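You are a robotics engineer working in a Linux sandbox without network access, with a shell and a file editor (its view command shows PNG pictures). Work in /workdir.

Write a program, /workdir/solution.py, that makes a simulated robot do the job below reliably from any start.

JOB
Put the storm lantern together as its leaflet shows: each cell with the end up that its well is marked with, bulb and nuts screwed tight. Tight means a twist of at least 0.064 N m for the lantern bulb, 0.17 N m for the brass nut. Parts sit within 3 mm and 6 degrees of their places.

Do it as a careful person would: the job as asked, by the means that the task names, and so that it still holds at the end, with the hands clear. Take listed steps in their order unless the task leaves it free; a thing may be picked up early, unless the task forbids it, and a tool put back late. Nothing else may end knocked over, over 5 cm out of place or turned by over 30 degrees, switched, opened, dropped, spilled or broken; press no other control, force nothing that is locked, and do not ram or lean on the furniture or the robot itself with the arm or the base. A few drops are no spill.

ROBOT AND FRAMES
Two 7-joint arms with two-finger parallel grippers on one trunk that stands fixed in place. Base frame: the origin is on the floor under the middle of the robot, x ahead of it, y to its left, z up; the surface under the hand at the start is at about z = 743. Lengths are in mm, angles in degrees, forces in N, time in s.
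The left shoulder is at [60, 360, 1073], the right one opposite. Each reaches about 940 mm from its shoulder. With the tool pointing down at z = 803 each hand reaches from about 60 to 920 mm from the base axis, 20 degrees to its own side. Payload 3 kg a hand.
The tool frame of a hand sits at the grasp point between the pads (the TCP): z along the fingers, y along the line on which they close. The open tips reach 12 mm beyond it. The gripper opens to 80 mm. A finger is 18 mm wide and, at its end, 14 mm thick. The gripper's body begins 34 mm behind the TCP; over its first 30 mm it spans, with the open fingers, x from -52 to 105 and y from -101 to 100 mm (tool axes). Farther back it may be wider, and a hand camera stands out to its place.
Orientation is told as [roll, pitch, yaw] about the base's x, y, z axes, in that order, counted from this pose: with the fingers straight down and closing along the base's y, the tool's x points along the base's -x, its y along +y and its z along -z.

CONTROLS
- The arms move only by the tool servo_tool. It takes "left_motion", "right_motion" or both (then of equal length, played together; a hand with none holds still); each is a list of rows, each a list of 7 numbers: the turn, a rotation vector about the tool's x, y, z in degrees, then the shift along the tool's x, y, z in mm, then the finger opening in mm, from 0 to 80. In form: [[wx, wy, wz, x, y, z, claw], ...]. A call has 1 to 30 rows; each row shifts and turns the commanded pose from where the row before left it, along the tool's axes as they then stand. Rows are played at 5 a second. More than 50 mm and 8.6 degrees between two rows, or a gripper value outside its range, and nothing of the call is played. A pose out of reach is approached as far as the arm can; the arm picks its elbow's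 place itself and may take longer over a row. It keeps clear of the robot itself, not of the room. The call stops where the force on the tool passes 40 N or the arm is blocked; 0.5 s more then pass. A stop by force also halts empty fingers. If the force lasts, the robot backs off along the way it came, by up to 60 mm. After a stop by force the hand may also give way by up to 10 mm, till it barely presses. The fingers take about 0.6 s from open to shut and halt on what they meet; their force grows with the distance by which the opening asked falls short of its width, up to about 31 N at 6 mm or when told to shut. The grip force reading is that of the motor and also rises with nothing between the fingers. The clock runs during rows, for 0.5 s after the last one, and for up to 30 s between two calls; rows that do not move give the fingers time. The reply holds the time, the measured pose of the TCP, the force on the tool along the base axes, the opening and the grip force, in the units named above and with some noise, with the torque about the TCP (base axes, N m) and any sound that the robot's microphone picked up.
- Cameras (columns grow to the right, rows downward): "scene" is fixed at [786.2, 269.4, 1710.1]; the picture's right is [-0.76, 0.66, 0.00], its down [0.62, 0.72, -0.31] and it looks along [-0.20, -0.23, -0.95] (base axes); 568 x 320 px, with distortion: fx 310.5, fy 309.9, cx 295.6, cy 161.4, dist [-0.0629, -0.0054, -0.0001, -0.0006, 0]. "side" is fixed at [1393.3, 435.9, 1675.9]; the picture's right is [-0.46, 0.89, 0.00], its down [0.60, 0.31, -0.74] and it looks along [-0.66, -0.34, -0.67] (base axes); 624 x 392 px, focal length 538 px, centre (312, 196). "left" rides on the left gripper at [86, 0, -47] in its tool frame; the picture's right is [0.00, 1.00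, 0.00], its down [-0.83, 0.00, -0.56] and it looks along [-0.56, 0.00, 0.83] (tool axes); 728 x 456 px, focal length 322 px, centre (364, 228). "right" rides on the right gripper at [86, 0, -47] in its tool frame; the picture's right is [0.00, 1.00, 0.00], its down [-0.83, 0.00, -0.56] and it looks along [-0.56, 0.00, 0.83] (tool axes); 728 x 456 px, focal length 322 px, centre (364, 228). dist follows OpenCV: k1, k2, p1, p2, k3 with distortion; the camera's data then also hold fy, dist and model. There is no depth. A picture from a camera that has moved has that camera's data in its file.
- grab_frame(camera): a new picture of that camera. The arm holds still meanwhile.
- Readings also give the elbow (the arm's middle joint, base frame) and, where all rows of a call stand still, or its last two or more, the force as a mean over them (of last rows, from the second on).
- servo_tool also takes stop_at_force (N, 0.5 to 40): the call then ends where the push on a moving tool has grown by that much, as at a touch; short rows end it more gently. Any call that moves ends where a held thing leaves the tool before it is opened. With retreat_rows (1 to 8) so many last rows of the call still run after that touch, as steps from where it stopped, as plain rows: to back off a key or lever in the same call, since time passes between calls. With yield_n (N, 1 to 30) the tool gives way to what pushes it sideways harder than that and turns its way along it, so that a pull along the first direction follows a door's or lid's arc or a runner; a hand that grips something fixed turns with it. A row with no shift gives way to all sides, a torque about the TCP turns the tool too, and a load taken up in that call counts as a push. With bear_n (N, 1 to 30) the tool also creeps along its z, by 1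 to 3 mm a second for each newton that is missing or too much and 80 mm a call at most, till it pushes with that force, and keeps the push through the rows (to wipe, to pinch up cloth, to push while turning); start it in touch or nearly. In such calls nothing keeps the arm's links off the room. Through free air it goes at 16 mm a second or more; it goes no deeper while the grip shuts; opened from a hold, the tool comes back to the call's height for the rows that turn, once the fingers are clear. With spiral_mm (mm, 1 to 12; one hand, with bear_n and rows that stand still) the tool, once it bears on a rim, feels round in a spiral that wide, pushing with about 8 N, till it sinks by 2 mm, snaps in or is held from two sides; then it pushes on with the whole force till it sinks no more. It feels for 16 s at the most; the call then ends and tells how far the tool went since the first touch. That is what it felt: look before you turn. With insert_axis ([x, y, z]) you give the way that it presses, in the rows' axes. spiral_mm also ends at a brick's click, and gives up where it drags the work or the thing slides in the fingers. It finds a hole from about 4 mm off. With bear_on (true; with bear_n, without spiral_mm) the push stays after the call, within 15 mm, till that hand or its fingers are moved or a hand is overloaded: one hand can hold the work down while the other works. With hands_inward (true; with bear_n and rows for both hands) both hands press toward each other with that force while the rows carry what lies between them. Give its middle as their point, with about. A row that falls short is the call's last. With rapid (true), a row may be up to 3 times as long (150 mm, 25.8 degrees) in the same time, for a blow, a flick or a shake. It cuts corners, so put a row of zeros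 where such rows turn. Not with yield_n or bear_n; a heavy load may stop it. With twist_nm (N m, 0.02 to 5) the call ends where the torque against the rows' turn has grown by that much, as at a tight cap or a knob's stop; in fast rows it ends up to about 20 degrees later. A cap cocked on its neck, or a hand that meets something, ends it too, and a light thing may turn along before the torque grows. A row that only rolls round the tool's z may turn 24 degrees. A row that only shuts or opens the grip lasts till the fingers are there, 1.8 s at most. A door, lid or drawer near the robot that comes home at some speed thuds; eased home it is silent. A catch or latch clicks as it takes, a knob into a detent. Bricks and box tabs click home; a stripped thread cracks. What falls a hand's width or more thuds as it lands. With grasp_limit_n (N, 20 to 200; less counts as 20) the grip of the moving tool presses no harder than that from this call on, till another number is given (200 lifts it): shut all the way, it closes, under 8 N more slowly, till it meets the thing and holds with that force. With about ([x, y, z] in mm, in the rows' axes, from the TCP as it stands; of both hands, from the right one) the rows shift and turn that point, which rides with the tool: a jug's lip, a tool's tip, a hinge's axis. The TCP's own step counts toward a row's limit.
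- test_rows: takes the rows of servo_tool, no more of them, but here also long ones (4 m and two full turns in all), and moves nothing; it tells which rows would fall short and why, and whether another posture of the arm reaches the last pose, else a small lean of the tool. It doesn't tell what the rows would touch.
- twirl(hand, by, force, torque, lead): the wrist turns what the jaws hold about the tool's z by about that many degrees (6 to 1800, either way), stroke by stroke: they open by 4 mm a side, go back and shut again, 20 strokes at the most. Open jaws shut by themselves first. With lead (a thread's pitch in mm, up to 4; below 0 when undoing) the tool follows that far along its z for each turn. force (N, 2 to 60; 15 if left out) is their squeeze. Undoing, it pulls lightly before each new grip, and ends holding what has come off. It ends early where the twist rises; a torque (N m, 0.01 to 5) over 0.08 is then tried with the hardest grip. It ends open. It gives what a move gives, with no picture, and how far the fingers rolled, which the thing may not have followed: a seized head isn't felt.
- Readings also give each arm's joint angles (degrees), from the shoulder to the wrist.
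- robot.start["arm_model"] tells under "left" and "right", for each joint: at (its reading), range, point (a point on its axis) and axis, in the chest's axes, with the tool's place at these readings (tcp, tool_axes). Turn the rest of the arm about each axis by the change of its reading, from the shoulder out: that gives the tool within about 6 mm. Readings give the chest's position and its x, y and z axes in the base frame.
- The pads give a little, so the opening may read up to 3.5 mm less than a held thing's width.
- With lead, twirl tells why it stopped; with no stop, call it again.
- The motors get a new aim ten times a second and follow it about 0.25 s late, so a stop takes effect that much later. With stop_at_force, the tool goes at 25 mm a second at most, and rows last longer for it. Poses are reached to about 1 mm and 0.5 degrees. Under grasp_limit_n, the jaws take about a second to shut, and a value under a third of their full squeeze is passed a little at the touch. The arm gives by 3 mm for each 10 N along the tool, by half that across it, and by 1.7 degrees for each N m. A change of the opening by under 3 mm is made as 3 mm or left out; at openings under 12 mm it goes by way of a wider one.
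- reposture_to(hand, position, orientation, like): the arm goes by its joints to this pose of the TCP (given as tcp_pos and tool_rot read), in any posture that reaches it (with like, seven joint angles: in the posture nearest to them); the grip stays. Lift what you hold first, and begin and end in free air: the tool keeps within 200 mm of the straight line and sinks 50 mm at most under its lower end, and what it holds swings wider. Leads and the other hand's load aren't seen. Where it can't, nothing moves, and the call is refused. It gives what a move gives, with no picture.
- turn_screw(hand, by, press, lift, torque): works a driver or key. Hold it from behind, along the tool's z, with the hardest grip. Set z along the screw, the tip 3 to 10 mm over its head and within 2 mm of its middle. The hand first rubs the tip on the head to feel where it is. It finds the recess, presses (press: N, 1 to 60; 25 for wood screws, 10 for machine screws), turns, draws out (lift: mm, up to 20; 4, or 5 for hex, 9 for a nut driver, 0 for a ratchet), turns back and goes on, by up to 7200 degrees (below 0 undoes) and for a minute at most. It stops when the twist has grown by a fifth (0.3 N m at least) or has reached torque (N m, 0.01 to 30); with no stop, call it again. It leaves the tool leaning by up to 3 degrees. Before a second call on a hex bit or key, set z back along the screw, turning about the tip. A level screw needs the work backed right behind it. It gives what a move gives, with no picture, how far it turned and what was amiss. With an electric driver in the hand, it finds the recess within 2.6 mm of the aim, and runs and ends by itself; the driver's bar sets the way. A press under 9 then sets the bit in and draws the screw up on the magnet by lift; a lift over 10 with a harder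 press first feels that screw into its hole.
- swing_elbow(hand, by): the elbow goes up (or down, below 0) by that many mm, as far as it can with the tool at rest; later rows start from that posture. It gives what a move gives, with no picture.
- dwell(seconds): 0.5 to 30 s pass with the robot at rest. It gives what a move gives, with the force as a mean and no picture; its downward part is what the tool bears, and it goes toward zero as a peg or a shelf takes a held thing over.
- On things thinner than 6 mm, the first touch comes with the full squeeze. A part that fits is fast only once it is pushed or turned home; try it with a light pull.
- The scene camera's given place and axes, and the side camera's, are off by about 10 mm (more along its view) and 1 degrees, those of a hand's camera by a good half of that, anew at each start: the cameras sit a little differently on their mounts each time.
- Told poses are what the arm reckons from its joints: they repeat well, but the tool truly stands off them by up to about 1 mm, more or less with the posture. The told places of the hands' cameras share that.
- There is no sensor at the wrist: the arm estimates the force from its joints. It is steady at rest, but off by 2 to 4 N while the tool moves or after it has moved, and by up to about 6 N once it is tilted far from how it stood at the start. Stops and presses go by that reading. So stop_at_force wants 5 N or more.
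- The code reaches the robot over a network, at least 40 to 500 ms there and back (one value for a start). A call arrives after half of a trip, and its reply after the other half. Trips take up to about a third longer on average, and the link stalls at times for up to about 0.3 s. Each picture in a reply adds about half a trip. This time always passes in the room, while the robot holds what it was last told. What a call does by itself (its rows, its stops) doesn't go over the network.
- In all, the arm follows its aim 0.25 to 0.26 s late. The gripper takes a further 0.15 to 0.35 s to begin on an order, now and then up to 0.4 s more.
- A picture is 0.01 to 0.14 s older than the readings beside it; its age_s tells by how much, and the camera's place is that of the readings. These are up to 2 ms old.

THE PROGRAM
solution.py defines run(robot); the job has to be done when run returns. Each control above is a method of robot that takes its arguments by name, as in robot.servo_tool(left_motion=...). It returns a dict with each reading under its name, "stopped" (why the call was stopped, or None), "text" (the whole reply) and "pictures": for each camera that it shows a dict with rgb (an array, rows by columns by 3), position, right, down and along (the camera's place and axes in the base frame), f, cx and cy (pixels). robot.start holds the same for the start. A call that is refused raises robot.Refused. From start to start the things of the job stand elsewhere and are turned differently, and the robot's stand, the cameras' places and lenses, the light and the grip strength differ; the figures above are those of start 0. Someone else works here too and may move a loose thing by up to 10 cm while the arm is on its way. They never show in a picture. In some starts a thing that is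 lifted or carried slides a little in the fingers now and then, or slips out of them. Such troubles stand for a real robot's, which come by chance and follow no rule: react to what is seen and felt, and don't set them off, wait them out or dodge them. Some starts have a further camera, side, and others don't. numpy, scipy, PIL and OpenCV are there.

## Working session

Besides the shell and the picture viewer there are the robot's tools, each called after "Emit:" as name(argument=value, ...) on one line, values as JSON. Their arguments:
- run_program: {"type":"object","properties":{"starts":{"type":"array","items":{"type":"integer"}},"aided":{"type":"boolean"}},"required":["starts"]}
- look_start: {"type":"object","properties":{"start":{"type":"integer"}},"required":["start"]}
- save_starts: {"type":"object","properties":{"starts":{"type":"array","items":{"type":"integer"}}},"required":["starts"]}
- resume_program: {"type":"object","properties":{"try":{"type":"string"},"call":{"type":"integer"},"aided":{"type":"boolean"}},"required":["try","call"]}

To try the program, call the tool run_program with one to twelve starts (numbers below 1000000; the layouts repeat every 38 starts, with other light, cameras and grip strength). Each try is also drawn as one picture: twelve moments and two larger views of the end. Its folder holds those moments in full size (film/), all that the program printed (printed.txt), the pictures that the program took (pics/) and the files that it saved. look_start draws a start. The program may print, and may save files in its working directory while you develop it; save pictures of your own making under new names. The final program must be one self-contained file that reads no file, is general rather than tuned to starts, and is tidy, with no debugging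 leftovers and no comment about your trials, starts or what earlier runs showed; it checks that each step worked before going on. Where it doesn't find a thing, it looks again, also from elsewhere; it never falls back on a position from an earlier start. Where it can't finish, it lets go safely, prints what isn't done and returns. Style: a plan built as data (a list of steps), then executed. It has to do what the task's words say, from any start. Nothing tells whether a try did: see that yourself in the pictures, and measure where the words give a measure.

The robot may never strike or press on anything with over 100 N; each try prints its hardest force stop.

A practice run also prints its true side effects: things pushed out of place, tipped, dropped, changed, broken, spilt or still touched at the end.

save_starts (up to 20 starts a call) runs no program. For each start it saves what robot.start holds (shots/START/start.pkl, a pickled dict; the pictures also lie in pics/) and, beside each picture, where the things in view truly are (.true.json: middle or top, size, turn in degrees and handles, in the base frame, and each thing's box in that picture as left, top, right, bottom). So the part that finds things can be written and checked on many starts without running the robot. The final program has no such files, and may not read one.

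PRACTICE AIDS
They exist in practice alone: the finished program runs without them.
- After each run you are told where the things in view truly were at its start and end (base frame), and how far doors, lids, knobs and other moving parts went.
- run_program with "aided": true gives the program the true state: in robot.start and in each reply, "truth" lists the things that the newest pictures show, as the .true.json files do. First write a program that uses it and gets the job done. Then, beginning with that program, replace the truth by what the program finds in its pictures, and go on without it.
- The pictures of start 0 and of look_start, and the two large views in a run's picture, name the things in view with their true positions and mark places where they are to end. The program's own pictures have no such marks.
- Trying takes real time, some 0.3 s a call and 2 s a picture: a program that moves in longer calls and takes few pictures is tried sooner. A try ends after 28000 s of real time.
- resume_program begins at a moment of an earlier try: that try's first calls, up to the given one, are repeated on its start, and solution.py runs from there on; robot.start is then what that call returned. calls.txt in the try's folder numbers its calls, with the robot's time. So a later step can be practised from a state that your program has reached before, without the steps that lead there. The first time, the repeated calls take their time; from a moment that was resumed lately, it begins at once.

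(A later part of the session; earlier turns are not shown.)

Emit:
run_program(starts=[47,72,99,70,73,64,40,41,42,43,44,45])

```text
start 47: the program ran to its end; ended at 1784 s after 1063 calls; force stops 0; side effects: none; picture: runs/040_start47/film.png
truly, at the start (base frame, mm): lantern base middle [742.0, -219.0, 829.0], turned 0.0 degrees; lantern cell middle [617.0, 33.0, 774.0], turned -12.0 degrees; lantern cell middle [632.0, -127.0, 774.0], turned 6.0 degrees; lantern cell middle [765.0, 192.0, 774.0], turned 23.0 degrees; lantern cell middle [688.0, 19.0, 774.0], turned -28.0 degrees; battery lid middle [841.0, 43.0, 765.0], turned -90.0 degrees; reflector cone middle [697.0, -71.0, 751.0], turned 41.0 degrees; lantern globe middle [701.0, -353.0, 781.0], turned 36.0 degrees; lantern hood middle [866.0, -375.0, 770.0], turned 83.0 degrees; lantern bulb middle [796.0, -93.0, 758.0], turned 94.0 degrees; brass nut middle [633.0, -242.0, 751.0], turned 166.0 degrees; brass nut middle [879.0, -193.0, 751.0], turned 111.0 degrees; large tier middle [653.0, 207.0, 756.0], turned -90.0 degrees; auger cap middle [625.0, 313.0, 757.0], turned -90.0 degrees; thumb nut middle [625.0, 383.0, 751.0], turned -90.0 degrees; smallest tier middle [701.0, 377.0, 756.0], turned -90.0 degrees
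truly, at the end (base frame, mm): lantern base middle [761.0, -215.0, 829.0], turned -2.0 degrees; lantern cell middle [737.0, -237.0, 780.0], turned -153.0 degrees; lantern cell middle [784.0, -192.0, 780.0], turned 114.0 degrees; lantern cell middle [739.0, -191.0, 780.0], turned 7.0 degrees; lantern cell middle [782.0, -238.0, 780.0], turned 166.0 degrees; battery lid middle [761.0, -215.0, 813.0], turned 178.0 degrees; reflector cone middle [762.0, -216.0, 825.0], turned -64.0 degrees; lantern globe middle [762.0, -215.0, 855.0], turned -8.0 degrees; lantern hood middle [761.0, -215.0, 914.0], turned -2.0 degrees; lantern bulb middle [761.0, -215.0, 850.0], turned -148.0 degrees; brass nut middle [823.0, -217.0, 906.0], turned 49.0 degrees; brass nut middle [699.0, -213.0, 906.0], turned 26.0 degrees
Trouble as I put in a cell with its plus end up: the right arm stopped in row 4 (right hand): the held thing left the tool; the commanded pose is now the measured one.
Trouble as I put on the globe: the right arm stopped in row 5 (right hand): the held thing left the tool; the commanded pose is now the measured one.
The lantern is put together.
real 3890 cpu 121

start 72: the program ran to its end; ended at 1767 s after 944 calls; force stops 0; side effects: none; picture: runs/040_start72/film.png
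truly, at the start (base frame, mm): lantern base middle [802.0, -140.0, 829.0], turned 6.0 degrees; lantern cell middle [611.0, 79.0, 774.0], turned 171.0 degrees; lantern cell middle [654.0, 12.0, 774.0], turned -52.0 degrees; lantern cell middle [703.0, 123.0, 774.0], turned 82.0 degrees; lantern cell middle [724.0, 56.0, 774.0], turned -109.0 degrees; battery lid middle [846.0, 36.0, 765.0], turned -87.0 degrees; reflector cone middle [590.0, -215.0, 751.0], turned 89.0 degrees; lantern globe middle [672.0, -94.0, 781.0], turned -156.0 degrees; lantern hood middle [798.0, -388.0, 770.0], turned 6.0 degrees; lantern bulb middle [575.0, -115.0, 756.0], turned -109.0 degrees; brass nut middle [625.0, -373.0, 751.0], turned -160.0 degrees; brass nut middle [913.0, -213.0, 751.0], turned 118.0 degrees; large tier middle [653.0, 207.0, 756.0], turned -90.0 degrees; small tier middle [757.0, 281.0, 756.0], turned -90.0 degrees; auger cap middle [625.0, 313.0, 757.0], turned -90.0 degrees; largest tier middle [873.0, 215.0, 756.0], turned -90.0 degrees
truly, at the end (base frame, mm): lantern base middle [766.0, -164.0, 829.0], turned -10.0 degrees; lantern cell middle [740.0, -183.0, 780.0], turned 46.0 degrees; lantern cell middle [793.0, -145.0, 780.0], turned 11.0 degrees; lantern cell middle [748.0, -138.0, 780.0], turned -76.0 degrees; lantern cell middle [785.0, -190.0, 780.0], turned -116.0 degrees; battery lid middle [767.0, -164.0, 813.0], turned 170.0 degrees; reflector cone middle [768.0, -165.0, 825.0], turned -43.0 degrees; lantern globe middle [768.0, -165.0, 855.0], turned -55.0 degrees; lantern hood middle [767.0, -164.0, 914.0], turned 170.0 degrees; lantern bulb middle [767.0, -164.0, 850.0], turned -147.0 degrees; brass nut middle [705.0, -154.0, 906.0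], turned 132.0 degrees; brass nut middle [827.0, -174.0, 906.0], turned -11.0 degrees
Trouble as I put on the battery lid: the left arm stopped in row 6 (left hand): the held thing left the tool; the commanded pose is now the measured one.
The lantern is put together.
real 4266 cpu 106

start 99: the program ran to its end; ended at 1512 s after 817 calls; force stops 0; side effects: none; picture: runs/040_start99/film.png
truly, at the start (base frame, mm): lantern base middle [655.0, -58.0, 829.0], turned 80.0 degrees; lantern cell middle [777.0, 77.0, 774.0], turned -176.0 degrees; lantern cell middle [520.0, 123.0, 774.0], turned 166.0 degrees; lantern cell middle [895.0, 143.0, 774.0], turned -41.0 degrees; lantern cell middle [695.0, 68.0, 774.0], turned -107.0 degrees; battery lid middle [831.0, -23.0, 765.0], turned -167.0 degrees; reflector cone middle [740.0, 142.0, 751.0], turned -115.0 degrees; lantern globe middle [535.0, -100.0, 781.0], turned -28.0 degrees; lantern hood middle [495.0, 20.0, 770.0], turned 5.0 degrees; lantern bulb middle [569.0, 193.0, 758.0], turned 67.0 degrees; brass nut middle [442.0, 162.0, 751.0], turned 145.0 degrees; brass nut middle [390.0, 95.0, 751.0], turned -99.0 degrees; storm lantern leaflet middle [747.0, -304.0, 873.0], turned -174.0 degrees; spinner crank middle [800.0, -514.0, 1028.0], turned to 0.0 degrees (shut 0.0, open 360.0)
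truly, at the end (base frame, mm): lantern base middle [655.0, -60.0, 829.0], turned 76.0 degrees; lantern cell middle [683.0, -44.0, 780.0], turned -12.0 degrees; lantern cell middle [638.0, -33.0, 780.0], turned 53.0 degrees; lantern cell middle [627.0, -76.0, 780.0], turned 94.0 degrees; lantern cell middle [672.0, -88.0, 780.0], turned -96.0 degrees; battery lid middle [655.0, -60.0, 813.0], turned -103.0 degrees; reflector cone middle [656.0, -59.0, 825.0], turned 171.0 degrees; lantern globe middle [656.0, -59.0, 855.0], turned -7.0 degrees; lantern hood middle [655.0, -60.0, 914.0], turned 76.0 degrees; lantern bulb middle [655.0, -60.0, 850.0], turned -51.0 degrees; brass nut middle [640.0, -120.0, 906.0], turned -125.0 degrees; brass nut middle [669.0, 0.0, 906.0], turned 160.0 degrees
truly, parts that move: spinner crank turns from 0 (shut) to 360 (open) degrees: 0 at the start, 0 to 0 on the way, 0 at the end
The lantern is put together.
real 3675 cpu 82

start 70: the program ran to its end; ended at 1924 s after 922 calls; force stops 0; side effects: none; picture: runs/040_start70/film.png
truly, at the start (base frame, mm): lantern base middle [624.0, -201.0, 829.0], turned -92.0 degrees; lantern cell middle [816.0, 28.0, 774.0], turned -177.0 degrees; lantern cell middle [581.0, -39.0, 774.0], turned -70.0 degrees; lantern cell middle [845.0, -121.0, 774.0], turned 177.0 degrees; lantern cell middle [741.0, 1.0, 774.0], turned 89.0 degrees; battery lid middle [774.0, -244.0, 765.0], turned 60.0 degrees; reflector cone middle [736.0, -83.0, 751.0], turned 130.0 degrees; lantern globe middle [365.0, 11.0, 781.0], turned 16.0 degrees; lantern hood middle [403.0, -199.0, 770.0], turned -47.0 degrees; lantern bulb middle [480.0, -42.0, 758.0], turned -62.0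 degrees; brass nut middle [551.0, 64.0, 751.0], turned 59.0 degrees; brass nut middle [635.0, -6.0, 751.0], turned 168.0 degrees; storm lantern leaflet middle [523.0, -473.0, 873.0], turned 175.0 degrees
truly, at the end (base frame, mm): lantern base middle [624.0, -201.0, 829.0], turned -97.0 degrees; lantern cell middle [650.0, -181.0, 780.0], turned 55.0 degrees; lantern cell middle [605.0, -175.0, 780.0], turned -63.0 degrees; lantern cell middle [599.0, -220.0, 780.0], turned 180.0 degrees; lantern cell middle [645.0, -226.0, 780.0], turned 162.0 degrees; battery lid middle [625.0, -200.0, 813.0], turned 83.0 degrees; reflector cone middle [625.0, -200.0, 825.0], turned -115.0 degrees; lantern globe middle [625.0, -200.0, 855.0], turned -56.0 degrees; lantern hood middle [624.0, -200.0, 914.0], turned -97.0 degrees; lantern bulb middle [625.0, -200.0, 850.0], turned -52.0 degrees; brass nut middle [632.0, -139.0, 906.0], turned 103.0 degrees; brass nut middle [617.0, -262.0, 906.0], turned -139.0 degrees; storm lantern leaflet middle [523.0, -473.0, 873.0], turned 175.0 degrees
truly, parts that move: spinner crank turns from 0 (shut) to 360 (open) degrees: 0 at the start, 0 to 0 on the way, 0 at the end
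Trouble as I put in a cell with its minus end up: the right arm stopped in row 4 (right hand): the held thing left the tool; the commanded pose is now the measured one.
Trouble as I put in a cell with its minus end up: the right arm stopped in row 4 (right hand): the held thing left the tool; the commanded pose is now the measured one.
Trouble as I put on the battery lid: the right arm stopped in row 4 (right hand): the held thing left the tool; the commanded pose is now the measured one.
The lantern is put together.
real 4116 cpu 115

start 73: the program ran to its end; ended at 1646 s after 787 calls; force stops 0; side effects: none; picture: runs/040_start73/film.png
truly, at the start (base frame, mm): lantern base middle [622.0, 24.0, 829.0], turned -127.0 degrees; lantern cell middle [760.0, 164.0, 774.0], turned -86.0 degrees; lantern cell middle [690.0, 183.0, 774.0], turned 75.0 degrees; lantern cell middle [807.0, -113.0, 774.0], turned 82.0 degrees; lantern cell middle [736.0, 73.0, 774.0], turned 1.0 degrees; battery lid middle [792.0, -23.0, 765.0], turned 180.0 degrees; reflector cone middle [402.0, 104.0, 751.0], turned 123.0 degrees; lantern globe middle [547.0, 175.0, 781.0], turned -85.0 degrees; lantern hood middle [424.0, -42.0, 770.0], turned -49.0 degrees; lantern bulb middle [463.0, 193.0, 758.0], turned -45.0 degrees; brass nut middle [364.0, 213.0, 751.0], turned 116.0 degrees; brass nut middle [502.0, 100.0, 751.0], turned 138.0 degrees; storm lantern leaflet middle [587.0, -324.0, 873.0], turned -172.0 degrees; spinner crank middle [750.0, -514.0, 1028.0], turned to 0.0 degrees (shut 0.0, open 360.0); lid middle [930.0, -520.0, 1093.0], turned 80.0 degrees; salad oil bottle middle [930.0, -520.0, 999.0], turned 80.0 degrees
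truly, at the end (base frame, mm): lantern base middle [621.0, 23.0, 829.0], turned -128.0 degrees; lantern cell middle [625.0, -10.0, 780.0], turned -55.0 degrees; lantern cell middle [617.0, 56.0, 780.0], turned -88.0 degrees; lantern cell middle [654.0, 27.0, 780.0], turned -101.0 degrees; lantern cell middle [588.0, 20.0, 780.0], turned -93.0 degrees; battery lid middle [621.0, 23.0, 813.0], turned -128.0 degrees; reflector cone middle [622.0, 24.0, 825.0], turned 160.0 degrees; lantern globe middle [622.0, 23.0, 855.0], turned -88.0 degrees; lantern hood middle [621.0, 24.0, 914.0], turned -128.0 degrees; lantern bulb middle [621.0, 23.0, 850.0], turned -74.0 degrees; brass nut middle [583.0, -26.0, 906.0], turned 42.0 degrees; brass nut middle [659.0, 72.0, 906.0], turned -146.0 degrees; spinner crank middle [750.0, -514.0, 1028.0], turned to 0.0 degrees (shut 0.0, open 360.0)
truly, parts that move: spinner crank turns from 0 (shut) to 360 (open) degrees: 0 at the start, 0 to 0 on the way, 0 at the end
The lantern is put together.
real 3687 cpu 91

start 64: the program ran to its end; ended at 1780 s after 853 calls; force stops 0; side effects: none; picture: runs/040_start64/film.png
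truly, at the start (base frame, mm): lantern base middle [565.0, 21.0, 829.0], turned 103.0 degrees; lantern cell middle [772.0, 161.0, 774.0], turned 160.0 degrees; lantern cell middle [674.0, 154.0, 774.0], turned -155.0 degrees; lantern cell middle [790.0, 35.0, 774.0], turned 24.0 degrees; lantern cell middle [726.0, 3.0, 774.0], turned 179.0 degrees; battery lid middle [738.0, -116.0, 765.0], turned 53.0 degrees; reflector cone middle [450.0, -69.0, 751.0], turned -170.0 degrees; lantern globe middle [308.0, 137.0, 781.0], turned 174.0 degrees; lantern hood middle [296.0, -23.0, 770.0], turned -55.0 degrees; lantern bulb middle [432.0, 78.0, 758.0], turned 163.0 degrees; brass nut middle [311.0, 204.0, 751.0], turned 162.0 degrees; brass nut middle [553.0, 159.0, 751.0], turned -127.0 degrees; storm lantern leaflet middle [481.0, -344.0, 873.0], turned -179.0 degrees; spinner crank middle [700.0, -514.0, 1028.0], turned to 0.0 degrees (shut 0.0, open 360.0); largest tier middle [915.0, -73.0, 756.0], turned 180.0 degrees; salad oil bottle middle [880.0, -520.0, 999.0], turned 80.0 degrees
truly, at the end (base frame, mm): lantern base middle [564.0, 20.0, 829.0], turned 101.0 degrees; lantern cell middle [582.0, 47.0, 780.0], turned -65.0 degrees; lantern cell middle [537.0, 37.0, 780.0], turned 117.0 degrees; lantern cell middle [545.0, -7.0, 780.0], turned -23.0 degrees; lantern cell middle [590.0, 2.0, 780.0], turned -89.0 degrees; battery lid middle [564.0, 21.0, 813.0], turned 101.0 degrees; reflector cone middle [564.0, 21.0, 825.0], turned 128.0 degrees; lantern globe middle [564.0, 21.0, 855.0], turned -115.0 degrees; lantern hood middle [564.0, 20.0, 914.0], turned 101.0 degrees; lantern bulb middle [564.0, 21.0, 850.0], turned 154.0 degrees; brass nut middle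 [575.0, -41.0, 906.0], turned 144.0 degrees; brass nut middle [552.0, 81.0, 906.0], turned -6.0 degrees; spinner crank middle [700.0, -514.0, 1028.0], turned to 0.0 degrees (shut 0.0, open 360.0); storm lantern leaflet middle [481.0, -344.0, 873.0], turned -179.0 degrees
truly, parts that move: spinner crank turns from 0 (shut) to 360 (open) degrees: 0 at the start, 0 to 0 on the way, 0 at the end
Trouble as I put in a cell with its plus end up: the left arm stopped (left hand): the held thing left the tool; the commanded pose is now the measured one.
The lantern is put together.
real 4154 cpu 81

start 40: the program ran to its end; ended at 2158 s after 1269 calls; force stops 0; side effects: none; picture: runs/040_start40/film.png
truly, at the start (base frame, mm): lantern base middle [499.0, -63.0, 829.0], turned -17.0 degrees; lantern cell middle [796.0, 126.0, 774.0], turned -99.0 degrees; lantern cell middle [610.0, 157.0, 774.0], turned -119.0 degrees; lantern cell middle [851.0, 45.0, 774.0], turned 8.0 degrees; lantern cell middle [691.0, 130.0, 774.0], turned -131.0 degrees; battery lid middle [721.0, -51.0, 765.0], turned 102.0 degrees; reflector cone middle [412.0, 131.0, 751.0], turned 176.0 degrees; lantern globe middle [333.0, 119.0, 781.0], turned 6.0 degrees; lantern hood middle [333.0, -25.0, 770.0], turned 97.0 degrees; lantern bulb middle [490.0, 73.0, 758.0], turned -170.0 degrees; brass nut middle [487.0, 163.0, 751.0], turned -137.0 degrees; brass nut middle [645.0, 73.0, 751.0], turned 10.0 degrees; storm lantern leaflet middle [664.0, -317.0, 873.0], turned -172.0 degrees; spinner crank middle [700.0, -514.0, 1028.0], turned to 0.0 degrees (shut 0.0, open 360.0)
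truly, at the end (base frame, mm): lantern base middle [498.0, -63.0, 829.0], turned -18.0 degrees; lantern cell middle [484.0, -34.0, 780.0], turned 58.0 degrees; lantern cell middle [470.0, -78.0, 780.0], turned -156.0 degrees; lantern cell middle [513.0, -93.0, 780.0], turned 113.0 degrees; lantern cell middle [528.0, -49.0, 780.0], turned 20.0 degrees; battery lid middle [499.0, -64.0, 813.0], turned 162.0 degrees; reflector cone middle [499.0, -64.0, 825.0], turned -38.0 degrees; lantern globe middle [499.0, -64.0, 855.0], turned -161.0 degrees; lantern hood middle [498.0, -64.0, 914.0], turned -18.0 degrees; lantern bulb middle [499.0, -64.0, 850.0], turned 52.0 degrees; brass nut middle [557.0, -82.0, 906.0], turned 60.0 degrees; brass nut middle [439.0, -44.0, 906.0], turned 17.0 degrees; spinner crank middle [700.0, -514.0, 1028.0], turned to 0.0 degrees (shut 0.0, open 360.0)
truly, parts that move: spinner crank turns from 0 (shut) to 360 (open) degrees: 0 at the start, 0 to 0 on the way, 0 at the end
Trouble as I put in a cell with its plus end up: the left arm stopped in row 6 (left hand): the held thing left the tool; the commanded pose is now the measured one.
Trouble as I set the first nut on its rod: the left arm stopped in row 6 (left hand): the held thing left the tool; the commanded pose is now the measured one.
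Trouble as I set the second nut on its rod: the brass nut is not in sight.
Trouble as I set the second nut on its rod: no hand can bring the brass nut to its place.
The lantern is put together.
real 4573 cpu 215

start 41: the program ran to its end; ended at 1459 s after 826 calls; force stops 0; side effects: none; picture: runs/040_start41/film.png
truly, at the start (base frame, mm): lantern base middle [501.0, -126.0, 829.0], turned -180.0 degrees; lantern cell middle [784.0, 84.0, 774.0], turned 7.0 degrees; lantern cell middle [693.0, 158.0, 774.0], turned 93.0 degrees; lantern cell middle [784.0, 0.0, 774.0], turned -164.0 degrees; lantern cell middle [598.0, 105.0, 774.0], turned 138.0 degrees; battery lid middle [755.0, -151.0, 765.0], turned 102.0 degrees; reflector cone middle [662.0, 21.0, 751.0], turned -79.0 degrees; lantern globe middle [319.0, 31.0, 781.0], turned -12.0 degrees; lantern hood middle [330.0, -150.0, 770.0], turned 65.0 degrees; lantern bulb middle [408.0, 88.0, 758.0], turned -135.0 degrees; brass nut middle [414.0, -17.0, 751.0], turned 113.0 degrees; brass nut middle [295.0, 161.0, 751.0], turned 96.0 degrees; storm lantern leaflet middle [536.0, -383.0, 873.0], turned 173.0 degrees; spinner crank middle [700.0, -564.0, 1028.0], turned to 0.0 degrees (shut 0.0, open 360.0); lid middle [880.0, -570.0, 1093.0], turned 80.0 degrees; salad oil bottle middle [880.0, -570.0, 999.0], turned 80.0 degrees
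truly, at the end (base frame, mm): lantern base middle [500.0, -126.0, 829.0], turned 179.0 degrees; lantern cell middle [477.0, -148.0, 780.0], turned -3.0 degrees; lantern cell middle [524.0, -103.0, 780.0], turned -132.0 degrees; lantern cell middle [523.0, -149.0, 780.0], turned -116.0 degrees; lantern cell middle [478.0, -102.0, 780.0], turned 102.0 degrees; battery lid middle [500.0, -126.0, 813.0], turned 0.0 degrees; reflector cone middle [501.0, -126.0, 825.0], turned 42.0 degrees; lantern globe middle [500.0, -126.0, 855.0], turned -27.0 degrees; lantern hood middle [501.0, -126.0, 914.0], turned -1.0 degrees; lantern bulb middle [500.0, -126.0, 850.0], turned -128.0 degrees; brass nut middle [562.0, -126.0, 906.0], turned -139.0 degrees; brass nut middle [438.0, -125.0, 906.0], turned -32.0 degrees; spinner crank middle [700.0, -564.0, 1028.0], turned to 0.0 degrees (shut 0.0, open 360.0); storm lantern leaflet middle [536.0, -383.0, 873.0], turned 173.0 degrees
truly, parts that move: spinner crank turns from 0 (shut) to 360 (open) degrees: 0 at the start, 0 to 0 on the way, 0 at the end
Trouble as I put in a cell with its plus end up: the right arm stopped (right hand): the held thing left the tool; the commanded pose is now the measured one.
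The lantern is put together.
real 3301 cpu 79

start 42: the program ran to its end; ended at 1431 s after 878 calls; force stops 0; side effects: none; picture: runs/040_start42/film.png
truly, at the start (base frame, mm): lantern base middle [621.0, -124.0, 829.0], turned -113.0 degrees; lantern cell middle [830.0, 62.0, 774.0], turned -92.0 degrees; lantern cell middle [779.0, 115.0, 774.0], turned 93.0 degrees; lantern cell middle [896.0, 62.0, 774.0], turned 171.0 degrees; lantern cell middle [613.0, 34.0, 774.0], turned -25.0 degrees; battery lid middle [793.0, -83.0, 765.0], turned 70.0 degrees; reflector cone middle [697.0, 162.0, 751.0], turned -86.0 degrees; lantern globe middle [388.0, 149.0, 781.0], turned 38.0 degrees; lantern hood middle [450.0, 9.0, 770.0], turned -109.0 degrees; lantern bulb middle [520.0, 148.0, 758.0], turned 63.0 degrees; brass nut middle [694.0, 103.0, 751.0], turned -63.0 degrees; brass nut middle [715.0, 29.0, 751.0], turned 7.0 degrees; storm lantern leaflet middle [731.0, -392.0, 873.0], turned 175.0 degrees; spinner crank middle [800.0, -564.0, 1028.0], turned to 0.0 degrees (shut 0.0, open 360.0)
truly, at the end (base frame, mm): lantern base middle [621.0, -124.0, 829.0], turned -120.0 degrees; lantern cell middle [653.0, -116.0, 780.0], turned -95.0 degrees; lantern cell middle [629.0, -155.0, 780.0], turned 103.0 degrees; lantern cell middle [589.0, -132.0, 780.0], turned -136.0 degrees; lantern cell middle [612.0, -92.0, 780.0], turned 168.0 degrees; battery lid middle [621.0, -123.0, 813.0], turned 60.0 degrees; reflector cone middle [622.0, -123.0, 825.0], turned 51.0 degrees; lantern globe middle [622.0, -123.0, 855.0], turned 59.0 degrees; lantern hood middle [621.0, -123.0, 914.0], turned -120.0 degrees; lantern bulb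 middle [621.0, -123.0, 850.0], turned -67.0 degrees; brass nut middle [652.0, -70.0, 906.0], turned -157.0 degrees; brass nut middle [590.0, -177.0, 906.0], turned -94.0 degrees
truly, parts that move: spinner crank turns from 0 (shut) to 360 (open) degrees: 0 at the start, 0 to 0 on the way, 0 at the end
Trouble as I put in a cell with its minus end up: the left arm stopped in row 4 (left hand): the held thing left the tool; the commanded pose is now the measured one.
The lantern is put together.
real 3554 cpu 81

start 43: the program ran to its end; ended at 1890 s after 1018 calls; force stops 0; side effects: none; picture: runs/040_start43/film.png
truly, at the start (base frame, mm): lantern base middle [612.0, -52.0, 829.0], turned -176.0 degrees; lantern cell middle [826.0, 91.0, 774.0], turned 33.0 degrees; lantern cell middle [673.0, 84.0, 774.0], turned 122.0 degrees; lantern cell middle [792.0, -114.0, 774.0], turned -43.0 degrees; lantern cell middle [741.0, 104.0, 774.0], turned -173.0 degrees; battery lid middle [787.0, -13.0, 765.0], turned -179.0 degrees; reflector cone middle [677.0, 198.0, 751.0], turned 147.0 degrees; lantern globe middle [458.0, 128.0, 781.0], turned 22.0 degrees; lantern hood middle [414.0, -8.0, 770.0], turned 77.0 degrees; lantern bulb middle [545.0, 126.0, 758.0], turned -121.0 degrees; brass nut middle [392.0, 224.0, 751.0], turned -8.0 degrees; brass nut middle [600.0, 215.0, 751.0], turned 152.0 degrees; storm lantern leaflet middle [626.0, -319.0, 873.0], turned -169.0 degrees; salad spinner middle [750.0, -673.0, 980.0], turned 90.0 degrees
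truly, at the end (base frame, mm): lantern base middle [612.0, -53.0, 829.0], turned -177.0 degrees; lantern cell middle [635.0, -74.0, 780.0], turned 50.0 degrees; lantern cell middle [634.0, -28.0, 780.0], turned -65.0 degrees; lantern cell middle [588.0, -31.0, 780.0], turned -69.0 degrees; lantern cell middle [590.0, -77.0, 780.0], turned 141.0 degrees; battery lid middle [613.0, -53.0, 813.0], turned 3.0 degrees; reflector cone middle [613.0, -53.0, 825.0], turned 146.0 degrees; lantern globe middle [613.0, -53.0, 855.0], turned -160.0 degrees; lantern hood middle [612.0, -53.0, 914.0], turned -177.0 degrees; lantern bulb middle [613.0, -53.0, 850.0], turned 63.0 degrees; brass nut middle [550.0, -56.0, 906.0], turned -109.0 degrees; brass nut middle [674.0, -49.0, 906.0], turned 132.0 degrees
truly, parts that move: spinner crank turns from 0 (shut) to 360 (open) degrees: 0 at the start, 0 to 0 on the way, 0 at the end
Trouble as I look over the table: the brass nut is not in sight.
Trouble as I look over the table: the brass nut is not in sight.
The lantern is put together.
real 4200 cpu 162

start 44: the program ran to its end; ended at 1747 s after 915 calls; force stops 0; side effects: none; picture: runs/040_start44/film.png
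truly, at the start (base frame, mm): lantern base middle [578.0, -148.0, 829.0], turned 121.0 degrees; lantern cell middle [725.0, 33.0, 774.0], turned -147.0 degrees; lantern cell middle [402.0, 31.0, 774.0], turned 66.0 degrees; lantern cell middle [813.0, 70.0, 774.0], turned -65.0 degrees; lantern cell middle [650.0, 3.0, 774.0], turned 151.0 degrees; battery lid middle [757.0, -114.0, 765.0], turned -30.0 degrees; reflector cone middle [717.0, 110.0, 751.0], turned -148.0 degrees; lantern globe middle [303.0, 67.0, 781.0], turned -111.0 degrees; lantern hood middle [386.0, -147.0, 770.0], turned -110.0 degrees; lantern bulb middle [571.0, 148.0, 758.0], turned 66.0 degrees; brass nut middle [356.0, 162.0, 751.0], turned -157.0 degrees; brass nut middle [534.0, -3.0, 751.0], turned -146.0 degrees; storm lantern leaflet middle [646.0, -386.0, 873.0], turned -172.0 degrees; spinner crank middle [750.0, -564.0, 1028.0], turned to 0.0 degrees (shut 0.0, open 360.0)
truly, at the end (base frame, mm): lantern base middle [578.0, -132.0, 829.0], turned 135.0 degrees; lantern cell middle [579.0, -99.0, 780.0], turned 16.0 degrees; lantern cell middle [546.0, -132.0, 780.0], turned -31.0 degrees; lantern cell middle [577.0, -164.0, 780.0], turned 159.0 degrees; lantern cell middle [611.0, -132.0, 780.0], turned -77.0 degrees; battery lid middle [578.0, -131.0, 813.0], turned 135.0 degrees; reflector cone middle [578.0, -130.0, 825.0], turned 165.0 degrees; lantern globe middle [578.0, -131.0, 855.0], turned 79.0 degrees; lantern hood middle [578.0, -131.0, 914.0], turned -45.0 degrees; lantern bulb middle [578.0, -131.0, 850.0], turned 6.0 degrees; brass nut middle [622.0, -176.0, 906.0], turned 146.0 degrees; brass nut middle [535.0, -88.0, 906.0], turned -26.0 degrees
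truly, parts that move: spinner crank turns from 0 (shut) to 360 (open) degrees: 0 at the start, 0 to 0 on the way, 0 at the end
Trouble as I put in a cell with its minus end up: the cell sticks 37 mm above its seat.
Trouble as I run the first nut down: the right arm falls short of its goal.
Trouble as I run the first nut down: the lantern does not show where it stood.
The lantern is put together.
real 4554 cpu 92

start 45: the program ran to its end; ended at 1302 s after 765 calls; force stops 0; side effects: ln nut is still touched; picture: runs/040_start45/film.png
truly, at the start (base frame, mm): lantern base middle [642.0, -23.0, 829.0], turned -91.0 degrees; lantern cell middle [868.0, 191.0, 774.0], turned -134.0 degrees; lantern cell middle [805.0, 120.0, 774.0], turned -44.0 degrees; lantern cell middle [872.0, 76.0, 774.0], turned 80.0 degrees; lantern cell middle [737.0, 110.0, 774.0], turned -66.0 degrees; battery lid middle [791.0, -36.0, 765.0], turned -179.0 degrees; reflector cone middle [623.0, 173.0, 751.0], turned 178.0 degrees; lantern globe middle [328.0, 161.0, 781.0], turned -179.0 degrees; lantern hood middle [408.0, -2.0, 770.0], turned -134.0 degrees; lantern bulb middle [655.0, 97.0, 758.0], turned -102.0 degrees; brass nut middle [686.0, 221.0, 750.0], turned 33.0 degrees; brass nut middle [540.0, 108.0, 751.0], turned 137.0 degrees; storm lantern leaflet middle [696.0, -329.0, 873.0], turned -169.0 degrees; spinner crank middle [750.0, -514.0, 1028.0], turned to 0.0 degrees (shut 0.0, open 360.0)
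truly, at the end (base frame, mm): lantern base middle [659.0, 6.0, 829.0], turned -74.0 degrees; lantern cell middle [642.0, -23.0, 780.0], turned -145.0 degrees; lantern cell middle [687.0, -10.0, 780.0], turned 11.0 degrees; lantern cell middle [675.0, 33.0, 780.0], turned 105.0 degrees; lantern cell middle [631.0, 21.0, 780.0], turned -154.0 degrees; battery lid middle [659.0, 5.0, 813.0], turned 106.0 degrees; reflector cone middle [660.0, 5.0, 825.0], turned -6.0 degrees; lantern globe middle [659.0, 6.0, 855.0], turned -20.0 degrees; lantern hood middle [659.0, 5.0, 914.0], turned -74.0 degrees; lantern bulb middle [659.0, 5.0, 850.0], turned -21.0 degrees; brass nut middle [536.0, -29.0, 786.0], turned -64.0 degrees; brass nut middle [642.0, 65.0, 906.0], turned -164.0 degrees; storm lantern leaflet middle [696.0, -329.0, 873.0], turned -169.0 degrees; largest tier middle [965.0, -73.0, 756.0], turned 180.0 degrees; spinner crank middle [750.0, -514.0, 1028.0], turned to 0.0 degrees (shut 0.0, open 360.0)
truly, parts that move: spinner crank turns from 0 (shut) to 360 (open) degrees: 0 at the start, 0 to 0 on the way, 0 at the end
Trouble as I run the first nut down: the left arm falls short of its goal.
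Trouble as I run the first nut down: the lantern does not show where it stood.
Trouble as I set the second nut on its rod: it does not show how the brass nut sits in the fingers.
Trouble as I set the second nut on its rod: the brass nut does not get down to its thread.
Trouble as I set the second nut on its rod: it does not show how the brass nut sits in the fingers.
Trouble as I set the second nut on its rod: the brass nut does not get down to its thread.
Trouble as I set the second nut on its rod: it does not show how the brass nut sits in the fingers.
Trouble as I take the hands clear: it does not show how the brass nut sits in the fingers.
Trouble as I take the hands clear: it does not show how the brass nut sits in the fingers.
Trouble as I take the hands clear: it does not show how the brass nut sits in the fingers.
Trouble as I take the hands clear: it does not show how the brass nut sits in the fingers.
Trouble as I take the hands clear: it does not show how the brass nut sits in the fingers.
Not done: set the second nut on its rod; run the second nut down; screw the second nut tight; screw the first nut tight; go over the second nut again.
real 3093 cpu 93
```

```bash
cd /workdir; cat /tmp/dry_all.txt | cut -c1-260; echo; grep -n "run the first nut down" -B14 -A22 runs/040_start45/log.txt | cut -c1-330 | head -90
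```

```text
start 0 The lantern is put together.
    t 1147 calls 596 cpu 37 ['cal5', 'cal5', '672.8 66.9 882.8 t123.3t104.0', '672 68.7 912.4 t118.0t104.0', '679.6 132.4 819.9 t139.9t118.0']
start 1 The lantern is put together.
    t 1127 calls 589 cpu 47 ['cal5', 'cal5', '708 68.7 912.4 t118.0t104.0', '705.7 23.6 873.3 t117.0t118.0', '700.4 -32.4 819.9 t152.0t118.0']
start 2 The lantern is put together.
    t 1172 calls 607 cpu 59 ['cal5', 'cal5', '582.8 106.9 912.8 t123.3t104.0', '582.8 106.9 912.8 t123.3t104.0', 'lay bulb', '634.6 92.4 819.9 t152.0t118.0']
start 3 The lantern is put together.
    t 1141 calls 592 cpu 104 ['cal5', 'cal5', '582.8 66.9 882.8 t123.3t104.0', '582.8 66.9 882.8 t123.3t104.0', '600 90.2 813.2 t135.0t135.0']
start 4 The lantern is put together.
    t 1121 calls 590 cpu 173 ['cal5', 'cal5', '570.7 63.6 903.3 t117.0t118.0', '570.7 63.6 903.3 t117.0t118.0', '510 49.8 813.2 t135.0t135.0']
start 5 The lantern is put together.
    t 1142 calls 596 cpu 41 ['cal5', 'cal5', '481.4 25.2 932.3 t104.0t118.0', '490.1 27.4 1073 t97.4t90.0', 'lay battery lid', '456.5 91.8 873.4 t120.0t135.0']
start 6 The lantern is put together.
    t 1119 calls 579 cpu 39 ['cal5', 'cal5', '447.8 -86.9 882.8 t123.3t104.0', '465 70.8 882.8 t131.0t104.0', '475.4 52.4 819.9 t139.9t118.0']
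start 7 The lantern is put together.
    t 1158 calls 597 cpu 42 ['cal5', 'cal5', '492 108.7 942.4 t118.0t104.0', '525.7 103.6 903.3 t117.0t118.0', 'lay battery lid', '510 89.8 813.2 t135.0t135.0']
start 8 The lantern is put together.
    t 1115 calls 585 cpu 41 ['cal5', 'cal5', '483 148.7 942.4 t112.5t104.0', '571.8 -14 961.9 t92.0t118.0', '520.6 -32.6 820.1 t137.0t118.0']
start 9    hidden brass nut [879.0 -193.0 743.0|t0.0 y111.0] None [692.5 -169.5 743.0|t0.0 y60.0]
   hidden brass nut [879.0 -193.0 743.0|t0.0 y111.0] [660.0 70.0 743.0|t0.0 y-30.0] None
   home [761.3 -213.8 743.0|t0.0 y0.0]
The lantern is put together.
    t 1349 calls 680 cpu 128 ['cal5', 'cal5', '600 30.8 882.8 t123.3t104.0', '660.7 23.6 843.3 t117.0t118.0', 'lay battery lid', 'lay bulb', '645 9.8 813.2 t135.0t135.0', 'lay hood']
start 10 The lantern is put together.
    t 1204 calls 615 cpu 63 ['cal5', 'cal5', '674.3 63.6 873.3 t117.0t118.0', '674.3 63.6 873.3 t117.0t118.0', 'lay globe', 'lay bulb', '634.6 92.7 850.1 t128.1t118.0']
start 11 The lantern is put together.
    t 1205 calls 617 cpu 73 ['cal5', 'cal5', '480.7 -56.4 903.3 t117.0t118.0', 'lay cell', '480.7 -56.4 903.3 t117.0t118.0', 'lay bulb', '591.6 -32.1 813.2 t135.0t135.0']
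start 12 The lantern is put together.
    t 1137 calls 592 cpu 75 ['cal5', 'cal5', '525.7 63.6 903.3 t117.0t118.0', '528 68.7 882.4 t112.5t104.0', '681.6 47.9 813.2 t135.0t135.0']
start 13 The lantern is put together.
    t 1169 calls 604 cpu 59 ['cal5', 'cal5', '645 32.7 942.4 t118.0t104.0', '480.7 -16.4 903.3 t117.0t118.0', 'lay bulb', '636.6 7.9 813.2 t135.0t135.0']
start 14 The lantern is put together.
    t 1142 calls 603 cpu 47 ['cal5', 'cal5', '420 33.7 1002.1 t106.0t104.0', '483 68.7 942.4 t112.5t104.0', 'lay bulb', '465 10.2 843.2 t135.0t135.0']
start 15 The lantern is put together.
    t 1106 calls 579 cpu 46 ['cal5', 'cal5', '465 150.8 912.8 t123.3t104.0', '465 150.8 912.8 t123.3t104.0', '420 134.7 819.9 t152.0t118.0']
start 16 The lantern is put together.
    t 1150 calls 592 cpu 50 ['cal5', 'cal5', '480.7 63.6 873.3 t117.0t118.0', '480.7 63.6 873.3 t117.0t118.0', '681.6 127.9 813.2 t135.0t135.0']
start 17 The lantern is put together.
    t 1164 calls 592 cpu 43 ['cal5', 'cal5', '525.7 23.6 873.3 t117.0t118.0', '525.7 23.6 873.3 t117.0t118.0', '544.6 -32.4 819.9 t139.9t118.0']
start 18 The lantern is put together.
    t 1126 calls 584 cpu 46 ['cal5', 'cal5', '663 31.3 912.4 t118.0t104.0', '582.8 146.9 882.8 t123.3t104.0', '645 89.8 813.2 t135.0t135.0']
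start 19 The lantern is put together.
    t 1130 calls 587 cpu 38 ['cal5', 'cal5', '465 -12.9 903.3 t117.0t118.0', '465 -12.9 903.3 t117.0t118.0', '679.6 52.4 819.9 t152.0t118.0']
start 20 The lantern is put together.
    t 1181 calls 607 cpu 40 ['cal5', 'cal5', '525.7 63.6 873.3 t117.0t118.0', '525.7 63.6 873.3 t117.0t118.0', 'lay bulb', '645 129.8 813.2 t135.0t135.0']
start 21 The lantern is put together.
    t 1161 calls 602 cpu 44 ['cal5', 'cal5', '447 -88.7 942.4 t112.5t104.0', '447 28.7 912.4 t118.0t104.0', 'lay bulb', '510 50.2 843.2 t135.0t135.0']
start 22 The lantern is put together.
    t 1138 calls 589 cpu 32 ['cal5', 'cal5', '615.7 -43.6 903.3 t117.0t118.0', '627.8 -13.1 882.8 t123.3t104.0', '591.6 7.9 813.2 t135.0t135.0']
start 23 The lantern is put together.
    t 1157 calls 594 cpu 35 ['cal5', 'cal5', '494.3 63.6 903.3 t117.0t118.0', '494.3 63.6 903.3 t117.0t118.0', 'lay battery lid', '510 89.8 813.2 t135.0t135.0']
start 24 The lantern is put together.
    t 1159 calls 600 cpu 39 ['cal5', 'cal5', '705.7 63.6 873.3 t117.0t118.0', '705.7 63.6 873.3 t117.0t118.0', 'lay bulb', '566.6 86.8 880.5 t115.3t118.0']
start 25 The lantern is put together.
    t 1143 calls 595 cpu 34 ['cal5', 'cal5', '672.8 -13.1 852.8 t123.3t104.0', '705.7 -43.6 843.3 t117.0t118.0', '409 -33.6 850.7 t122.0t118.0']
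start 26 The lantern is put together.
    t 1118 calls 582 cpu 37 ['cal5', 'cal5', '438 -88.7 942.4 t112.5t104.0', '402.8 106.9 882.8 t123.3t104.0', '411.5 8.2 843.4 t120.0t135.0']
start 27 The lantern is put together.
    t 1117 calls 580 cpu 29 ['cal5', 'cal5', '435.7 63.6 873.3 t117.0t118.0', '435.7 63.6 873.3 t117.0t118.0', '510 89.8 813.2 t135.0t135.0']
start 28 The lantern is put together.
    t 1165 calls 600 cpu 35 ['cal5', 'cal5', '480.7 -16.4 873.3 t117.0t118.0', '480.7 -16.4 873.3 t117.0t118.0', 'lay bulb', '520.4 92.4 819.9 t152.0t118.0']
start 29    hidden cell [882.0 -22.0 743.0|t0.0 y-170.0] [580.0 90.0 743.0|t0.0 y-90.0] None
The lantern is put together.
    t 1183 calls 611 cpu 38 ['cal5', 'cal5', '539.3 36.4 903.3 t117.0t118.0', '660.7 -56.4 873.3 t110.9t118.0', '589.6 52.4 819.9 t152.0t118.0']
start 30 The lantern is put together.
    t 1134 calls 586 cpu 33 ['cal5', 'cal5', '525.7 63.6 873.3 t117.0t118.0', '525.7 63.6 873.3 t117.0t118.0', '520.4 92.4 819.9 t139.9t118.0']
start 31 The lantern is put together.
    t 1126 calls 580 cpu 34 ['cal5', 'cal5', '539.3 36.4 903.3 t117.0t118.0', '480.7 23.6 873.3 t117.0t118.0', '520.4 92.4 819.9 t139.9t118.0']
start 32 The lantern is put together.
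    t 1158 calls 603 cpu 36 ['cal5', 'cal5', '555 -9.2 912.8 t123.3t104.0', '402 -128.7 942.4 t112.5t104.0', 'lay reflector cone', '520.4 -27.6 819.9 t152.0t118.0']
start 33 The lantern is put together.
    t 1144 calls 589 cpu 34 ['cal5', 'cal5', '435.7 23.6 903.3 t117.0t118.0', '435.7 23.6 903.3 t117.0t118.0', '430.4 92.4 849.9 t152.0t118.0']
start 34    hidden brass nut [913.0 -213.0 743.0|t0.0 y118.0] None [783.9 -72.4 743.0|t0.0 y-19.0]
   hidden brass nut [913.0 -213.0 743.0|t0.0 y118.0] [680.0 -250.0 743.0|t0.0 y180.0] None
   home [765.6 -161.0 743.0|t0.0 y-8.0]
The lantern is put together.
    t 1294 calls 660 cpu 60 ['cal5', 'cal5', '600 30.8 882.8 t123.3t104.0', '600 30.8 882.8 t123.3t104.0', 'lay battery lid', 'lay bulb', '655.4 52.4 819.9 t152.0t118.0']
start 35 The lantern is put together.
    t 1127 calls 586 cpu 48 ['cal5', 'cal5', '481.4 25.2 932.3 t104.0t118.0', '445.1 -12.6 1073 t105.0t90.0', 'lay battery lid', '475.4 132.4 819.9 t139.9t118.0']
start 36 The lantern is put together.
    t 1135 calls 594 cpu 38 ['cal5', 'cal5', '510 72.7 942.4 t118.0t104.0', '525.7 63.6 903.3 t117.0t118.0', '475.4 52.4 819.9 t152.0t118.0']
start 37 The lantern is put together.
    t 1138 calls 591 cpu 30 ['cal5', 'cal5', '674.3 23.6 873.3 t117.0t118.0', '674.3 23.6 873.3 t117.0t118.0', '636.6 47.9 813.2 t135.0t135.0']

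256-853 #102 went right [-7, -44, 0, 134, 0, 90, -7] [370.3 -399.8 1230.2|t180.0 y180.0] 0.41
257-855 #102 went left [27, 9, 1, 127, 0, 44, 28] [540.8 107.2 948.4|t179.8 y180.0] 0.82
258-855 #103 pick look brass nut [540.6 107.1 743.0|t0.0 y-0.0] 0.8
259-864 #104 pick look brass nut [540.3 107.1 743.7|t0.0 y0.0] 0.73
260-868 #104 closed brass nut 23.5 39.3 [-0.9 -0.2  2.2]
261-869 #105 regard brass nut [-0.76 -0.02  0.46] [ 0.05 -1.35 -0.  ] 0.54
262-874 #105 went left [27, 27, 2, 94, -1, 60, -5] [650.2 38.8 979.3|t178.6 y145.3] 0.91
263-874 #106 lantern [ 0.35 -0.45  0.48] [642.0 -23.4 744.5|t0.4 y81.7] 0.57 4
264-875 #107 regard brass nut [-0.44 -0.03  0.35] [-0.05 -0.39 -0.  ] 0.6
265-875 #107 lantern [ 0.11  0.37 -0.26] [641.6 -23.3 744.2|t0.3 y81.6] 0.58 4
266-878 #108 regard brass nut [-0.29  0.03  0.17] [-0.01  0.18 -0.01] 0.59
267-878 #108 lantern [0.17 0.25 0.  ] [641.4 -23.1 744.2|t0.5 y81.6] 0.56 4
268-882 #108 down 10.5 None 10.48 [ 1.3 -0.1  0.8]
269-884 #108 run on 4.68 [-0.1 -3.6  3.5] None
270:885 #108 STEP run the first nut down k16 call 509
271-891 #108 stroke 128 128 lvl 0.46 slack 0.08 end -0.05 turns 0.36 [ 1.01  0.61 26.25] [-0.7  3.   1.2] 23.5 
272-900 #108 stroke 128 128 lvl 0.46 slack 0.05 end -0.05 turns 0.71 [ 1.52  0.58 26.65] [0.3 2.9 1.1] 23.8 
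273-908 #108 stroke 128 128 lvl 0.46 slack -0.04 end 0.01 turns 1.07 [ 1.75 -0.3  26.36] [-2.8  4.6  0.8] 23.8 
274-914 #108 short left [-1.12 -0.66  0.12] [ 0.19 -0.14  0.01] [24.7 31.1  4.5 96.5 -3.2 53.1 -3.9] [ 2.862e+01  3.083e+01  0.000e+00  9.685e+01 -6.000e-02  5.278e+01
275- -5.750e+00] 0]]
276-919 #108 stroke 128 128 lvl 0.46 slack 0.00 end -0.02 turns 1.42 [ 1.5   0.67 25.55] [1.5 7.  1.7] 23.5 
277-928 #108 stroke 128 128 lvl 0.46 slack -0.17 end 0.02 turns 1.78 [ 2.57  0.22 24.15] [-2.4  5.1  1.2] 23.8 
278-934 #108 short left [ 0.28  0.84 -0.59] [-0.11  0.06 -0.19] [22.9 31.   6.6 96.9 -4.2 52.7 -3.4] [ 2.862e+01  3.089e+01  0.000e+00  9.687e+01 -6.000e-02  5.270e+01
279- -5.750e+00] 0]]
280-940 #108 stroke 128 128 lvl 0.46 slack -0.03 end -0.06 turns 2.13 [ 2.98  0.89 25.34] [-0.6  6.7  2.3] 23.8 
281-950 #108 stroke 128 128 lvl 0.46 slack -0.08 end 0.09 turns 2.49 [ 1.95  1.03 23.95] [-2.2  5.8 -0.7] 23.8 
282-959 #108 stroke 128 128 lvl 0.46 slack -0.17 end 0.09 turns 2.84 [ 2.73 -0.17 22.95] [-0.2  5.6  1.3] 23.5 
283-968 #108 stroke 128 128 lvl 0.46 slack -0.06 end -0.07 turns 3.20 [ 2.11  0.66 25.15] [-0.6 10.   5.6] 23.2 
284-976 #108 short left [1.18 0.74 0.59] [ 0.19 -0.24 -0.09] [21.5 31.4  8.5 96.7 -5.9 53.  -2.2] [ 2.862e+01  3.100e+01  0.000e+00  9.691e+01 -6.000e-02  5.255e+01
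285- -5.750e+00] 001, 1.0]]
286-980 #108 stroke 128 128 lvl 0.46 slack -0.07 end -0.10 turns 3.56 [ 2.88  0.15 22.85] [-0.6  7.5  0.6] 23.5 
287-990 #108 stroke 128 128 lvl 0.46 slack 0.07 end 0.02 turns 3.91 [ 0.95 -0.44 23.16] [0.2 7.7 1.9] 23.8 
288-1000 #108 stroke 128 128 lvl 0.46 slack 0.11 end 0.01 turns 4.27 [ 2.54 -0.9  24.66] [2.2 9.6 5.6] 23.8 
289-1006 #108 short left [ 0.48  2.64 -2.18] [-0.21  0.06  0.51] [20.8 31.4  9.2 96.6 -5.8 52.8 -1.7] [ 2.862e+01  3.109e+01  0.000e+00  9.694e+01 -6.000e-02  5.243e+01
290- -5.750e+00] 2, -0.0002, 1.0]]
291-1006 #108 TROUBLE the left arm falls short of its goal @ move:866 < stroke:1954 < screw:1976 < run_down:1984 < attempt:2082
292-1013 #108 went left [29, 29, 0, 96, 0, 55, -6] [651.1 37.0 948.8|t179.5 y145.6] 0.73
```

```bash
cd /workdir; grep -n "STEP run the first nut down" -B8 -A26 runs/040_start44/log.txt | cut -c1-420 | head -70
```

```text
283-1019 #112 lantern [0.65 0.02 0.4 ] [578.0 -147.8 743.3|t0.3 y119.5] 0.65 4
284-1022 #113 regard brass nut [ 0.32  0.18 -0.38] [-0.23 -0.63 -0.02] 0.68
285-1022 #113 lantern [-0.12  0.35  0.21] [577.8 -148.1 743.5|t0.2 y119.6] 0.63 4
286-1026 #114 regard brass nut [-0.83  0.01  0.5 ] [-0.07 -0.55 -0.  ] 0.68
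287-1026 #114 lantern [ 0.14  0.14 -0.03] [577.6 -148.0 743.4|t0.3 y119.6] 0.63 4
288-1030 #114 down 10.5 stopped in row 8 (right hand): 15.22 [-1.8  0.9  1. ]
289-1032 #114 run on 15.13 [-4.1  2.1  4.3] None
290-1036 #114 run on 5.83 [-2.5  2.6  1.4] None
291:1038 #114 STEP run the first nut down k16 call 532
292-1046 #114 stroke 128 128 lvl 0.46 slack 0.28 end 0.14 turns 0.35 [ 0.86  0.32 26.57] [0.5 2.6 0.5] 23.9 
293-1055 #114 stroke 128 128 lvl 0.46 slack 0.13 end 0.14 turns 0.71 [ 0.31  0.98 27.47] [-6.1 -1.3  3.8] 23.6 
294-1064 #114 stroke 128 128 lvl 0.46 slack 0.09 end 0.03 turns 1.07 [ 1.05  0.67 25.67] [-2.4  2.  -0.1] 23.6 
295-1073 #114 stroke 128 128 lvl 0.46 slack 0.16 end 0.08 turns 1.42 [ 1.55 -0.08 25.57] [-3.4  3.   1.9] 23.9 
296-1082 #114 stroke 128 128 lvl 0.46 slack 0.12 end 0.08 turns 1.78 [ 1.79  0.36 25.37] [-3.8  3.1 -0.5] 23.9 
297-1091 #114 stroke 128 128 lvl 0.46 slack 0.07 end 0.11 turns 2.14 [ 1.28  0.87 24.27] [-5.1  3.7  0.1] 23.6 
298-1100 #114 stroke 128 128 lvl 0.46 slack 0.02 end 0.10 turns 2.49 [ 2.05  0.21 24.27] [-3.8  3.7  2.1] 23.6 
299-1111 #114 stroke 128 128 lvl 0.46 slack 0.03 end 0.12 turns 2.85 [ 3.01  0.69 23.16] [-2.6  1.9 -1.3] 23.9 
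300-1121 #114 stroke 128 128 lvl 0.46 slack 0.04 end -0.01 turns 3.20 [ 2.64  0.44 23.46] [-3.2  4.8 -2.1] 23.6 
301-1129 #114 stroke 128 128 lvl 0.46 slack 0.10 end 0.05 turns 3.56 [ 0.84  0.09 24.37] [-2.2  5.3  0.4] 23.6 
302-1136 #114 short right [0.76 0.57 1.42] [-0.06  0.19  0.23] [  16.2   13.5   12.4  125.5   -3.7   41.8 -152.8] [  28.53   13.14    0.    125.4     0.4    41.68 -155.35] 001, 1.0]]
303-1142 #114 stroke 128 128 lvl 0.46 slack 0.04 end -0.02 turns 3.91 [ 1.48  1.44 21.97] [-2.5  4.9 -1.7] 23.6 
304-1150 #114 stroke 128 128 lvl 0.46 slack 0.11 end 0.08 turns 4.27 [ 0.82  0.67 23.77] [-4.4  6.7  1. ] 23.6 
305-1158 #114 short right [-0.74  0.07 -1.1 ] [-0.06 -0.21 -0.17] [  15.8   13.4   12.7  125.4   -4.1   41.6 -152. ] [  28.53   13.22    0.    125.42    0.4    41.58 -155.35] 01, 0.0002, 1.0]]
306-1163 #114 stroke 128 127 lvl 0.46 slack 0.16 end 0.06 turns 4.62 [ 6.12  0.08 24.85] [-8.4 15.3 13. ] 23.2 
307-1170 #114 short right [-1.74  1.57 -3.15] [ 0.54 -0.21  0.03] [  15.7   13.5   12.7  125.    -4.9   42.2 -151.8] [  28.53   13.25    0.    125.43    0.4    41.54 -155.35] 0, 1.0]]
308-1170 #114 TROUBLE the right arm falls short of its goal @ move:866 < stroke:1954 < screw:1976 < run_down:1984 < attempt:2082
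309-1178 #114 went right [27, 10, 2, 124, 0, 46, -155] [548.0 -94.6 948.9|t179.4 y3.7] 0.31
310-1180 #115 lantern lost 0.19
311-1180 #115 TROUBLE the lantern does not show where it stood @ sight_lantern:1145 < rise_seen:1832 < look_in:1851 < recover:1859 < attempt:2081
312-1190 #115 went right [17, 36, -1, 70, 9, 102, 16] [648.0 -148.1 1027.7|t150.0 y179.8] 0.54
313-1192 #116 went right [21, 25, 1, 88, 10, 95, 20] [579.9 -108.9 1027.9|t150.0 y180.0] 0.19
314-1194 #117 went right [17, 21, -2, 95, 8, 94, 14] [580.2 -185.7 1027.6|t150.0 y180.0] 1.34
315-1194 #118 seek lantern 0.66 [574.7 -132.6 743.3|t0.1 y138.2]
316-1206 #118 went right [24, 8, 6, 128, -2, 44, -171] [527.9 -91.9 949.2|t179.8 y22.3] 0.64
317-1209 #119 lantern [ 0.01 -0.43 -0.08] [575.0 -132.3 743.3|t0.1 y138.0] 0.64 4
```

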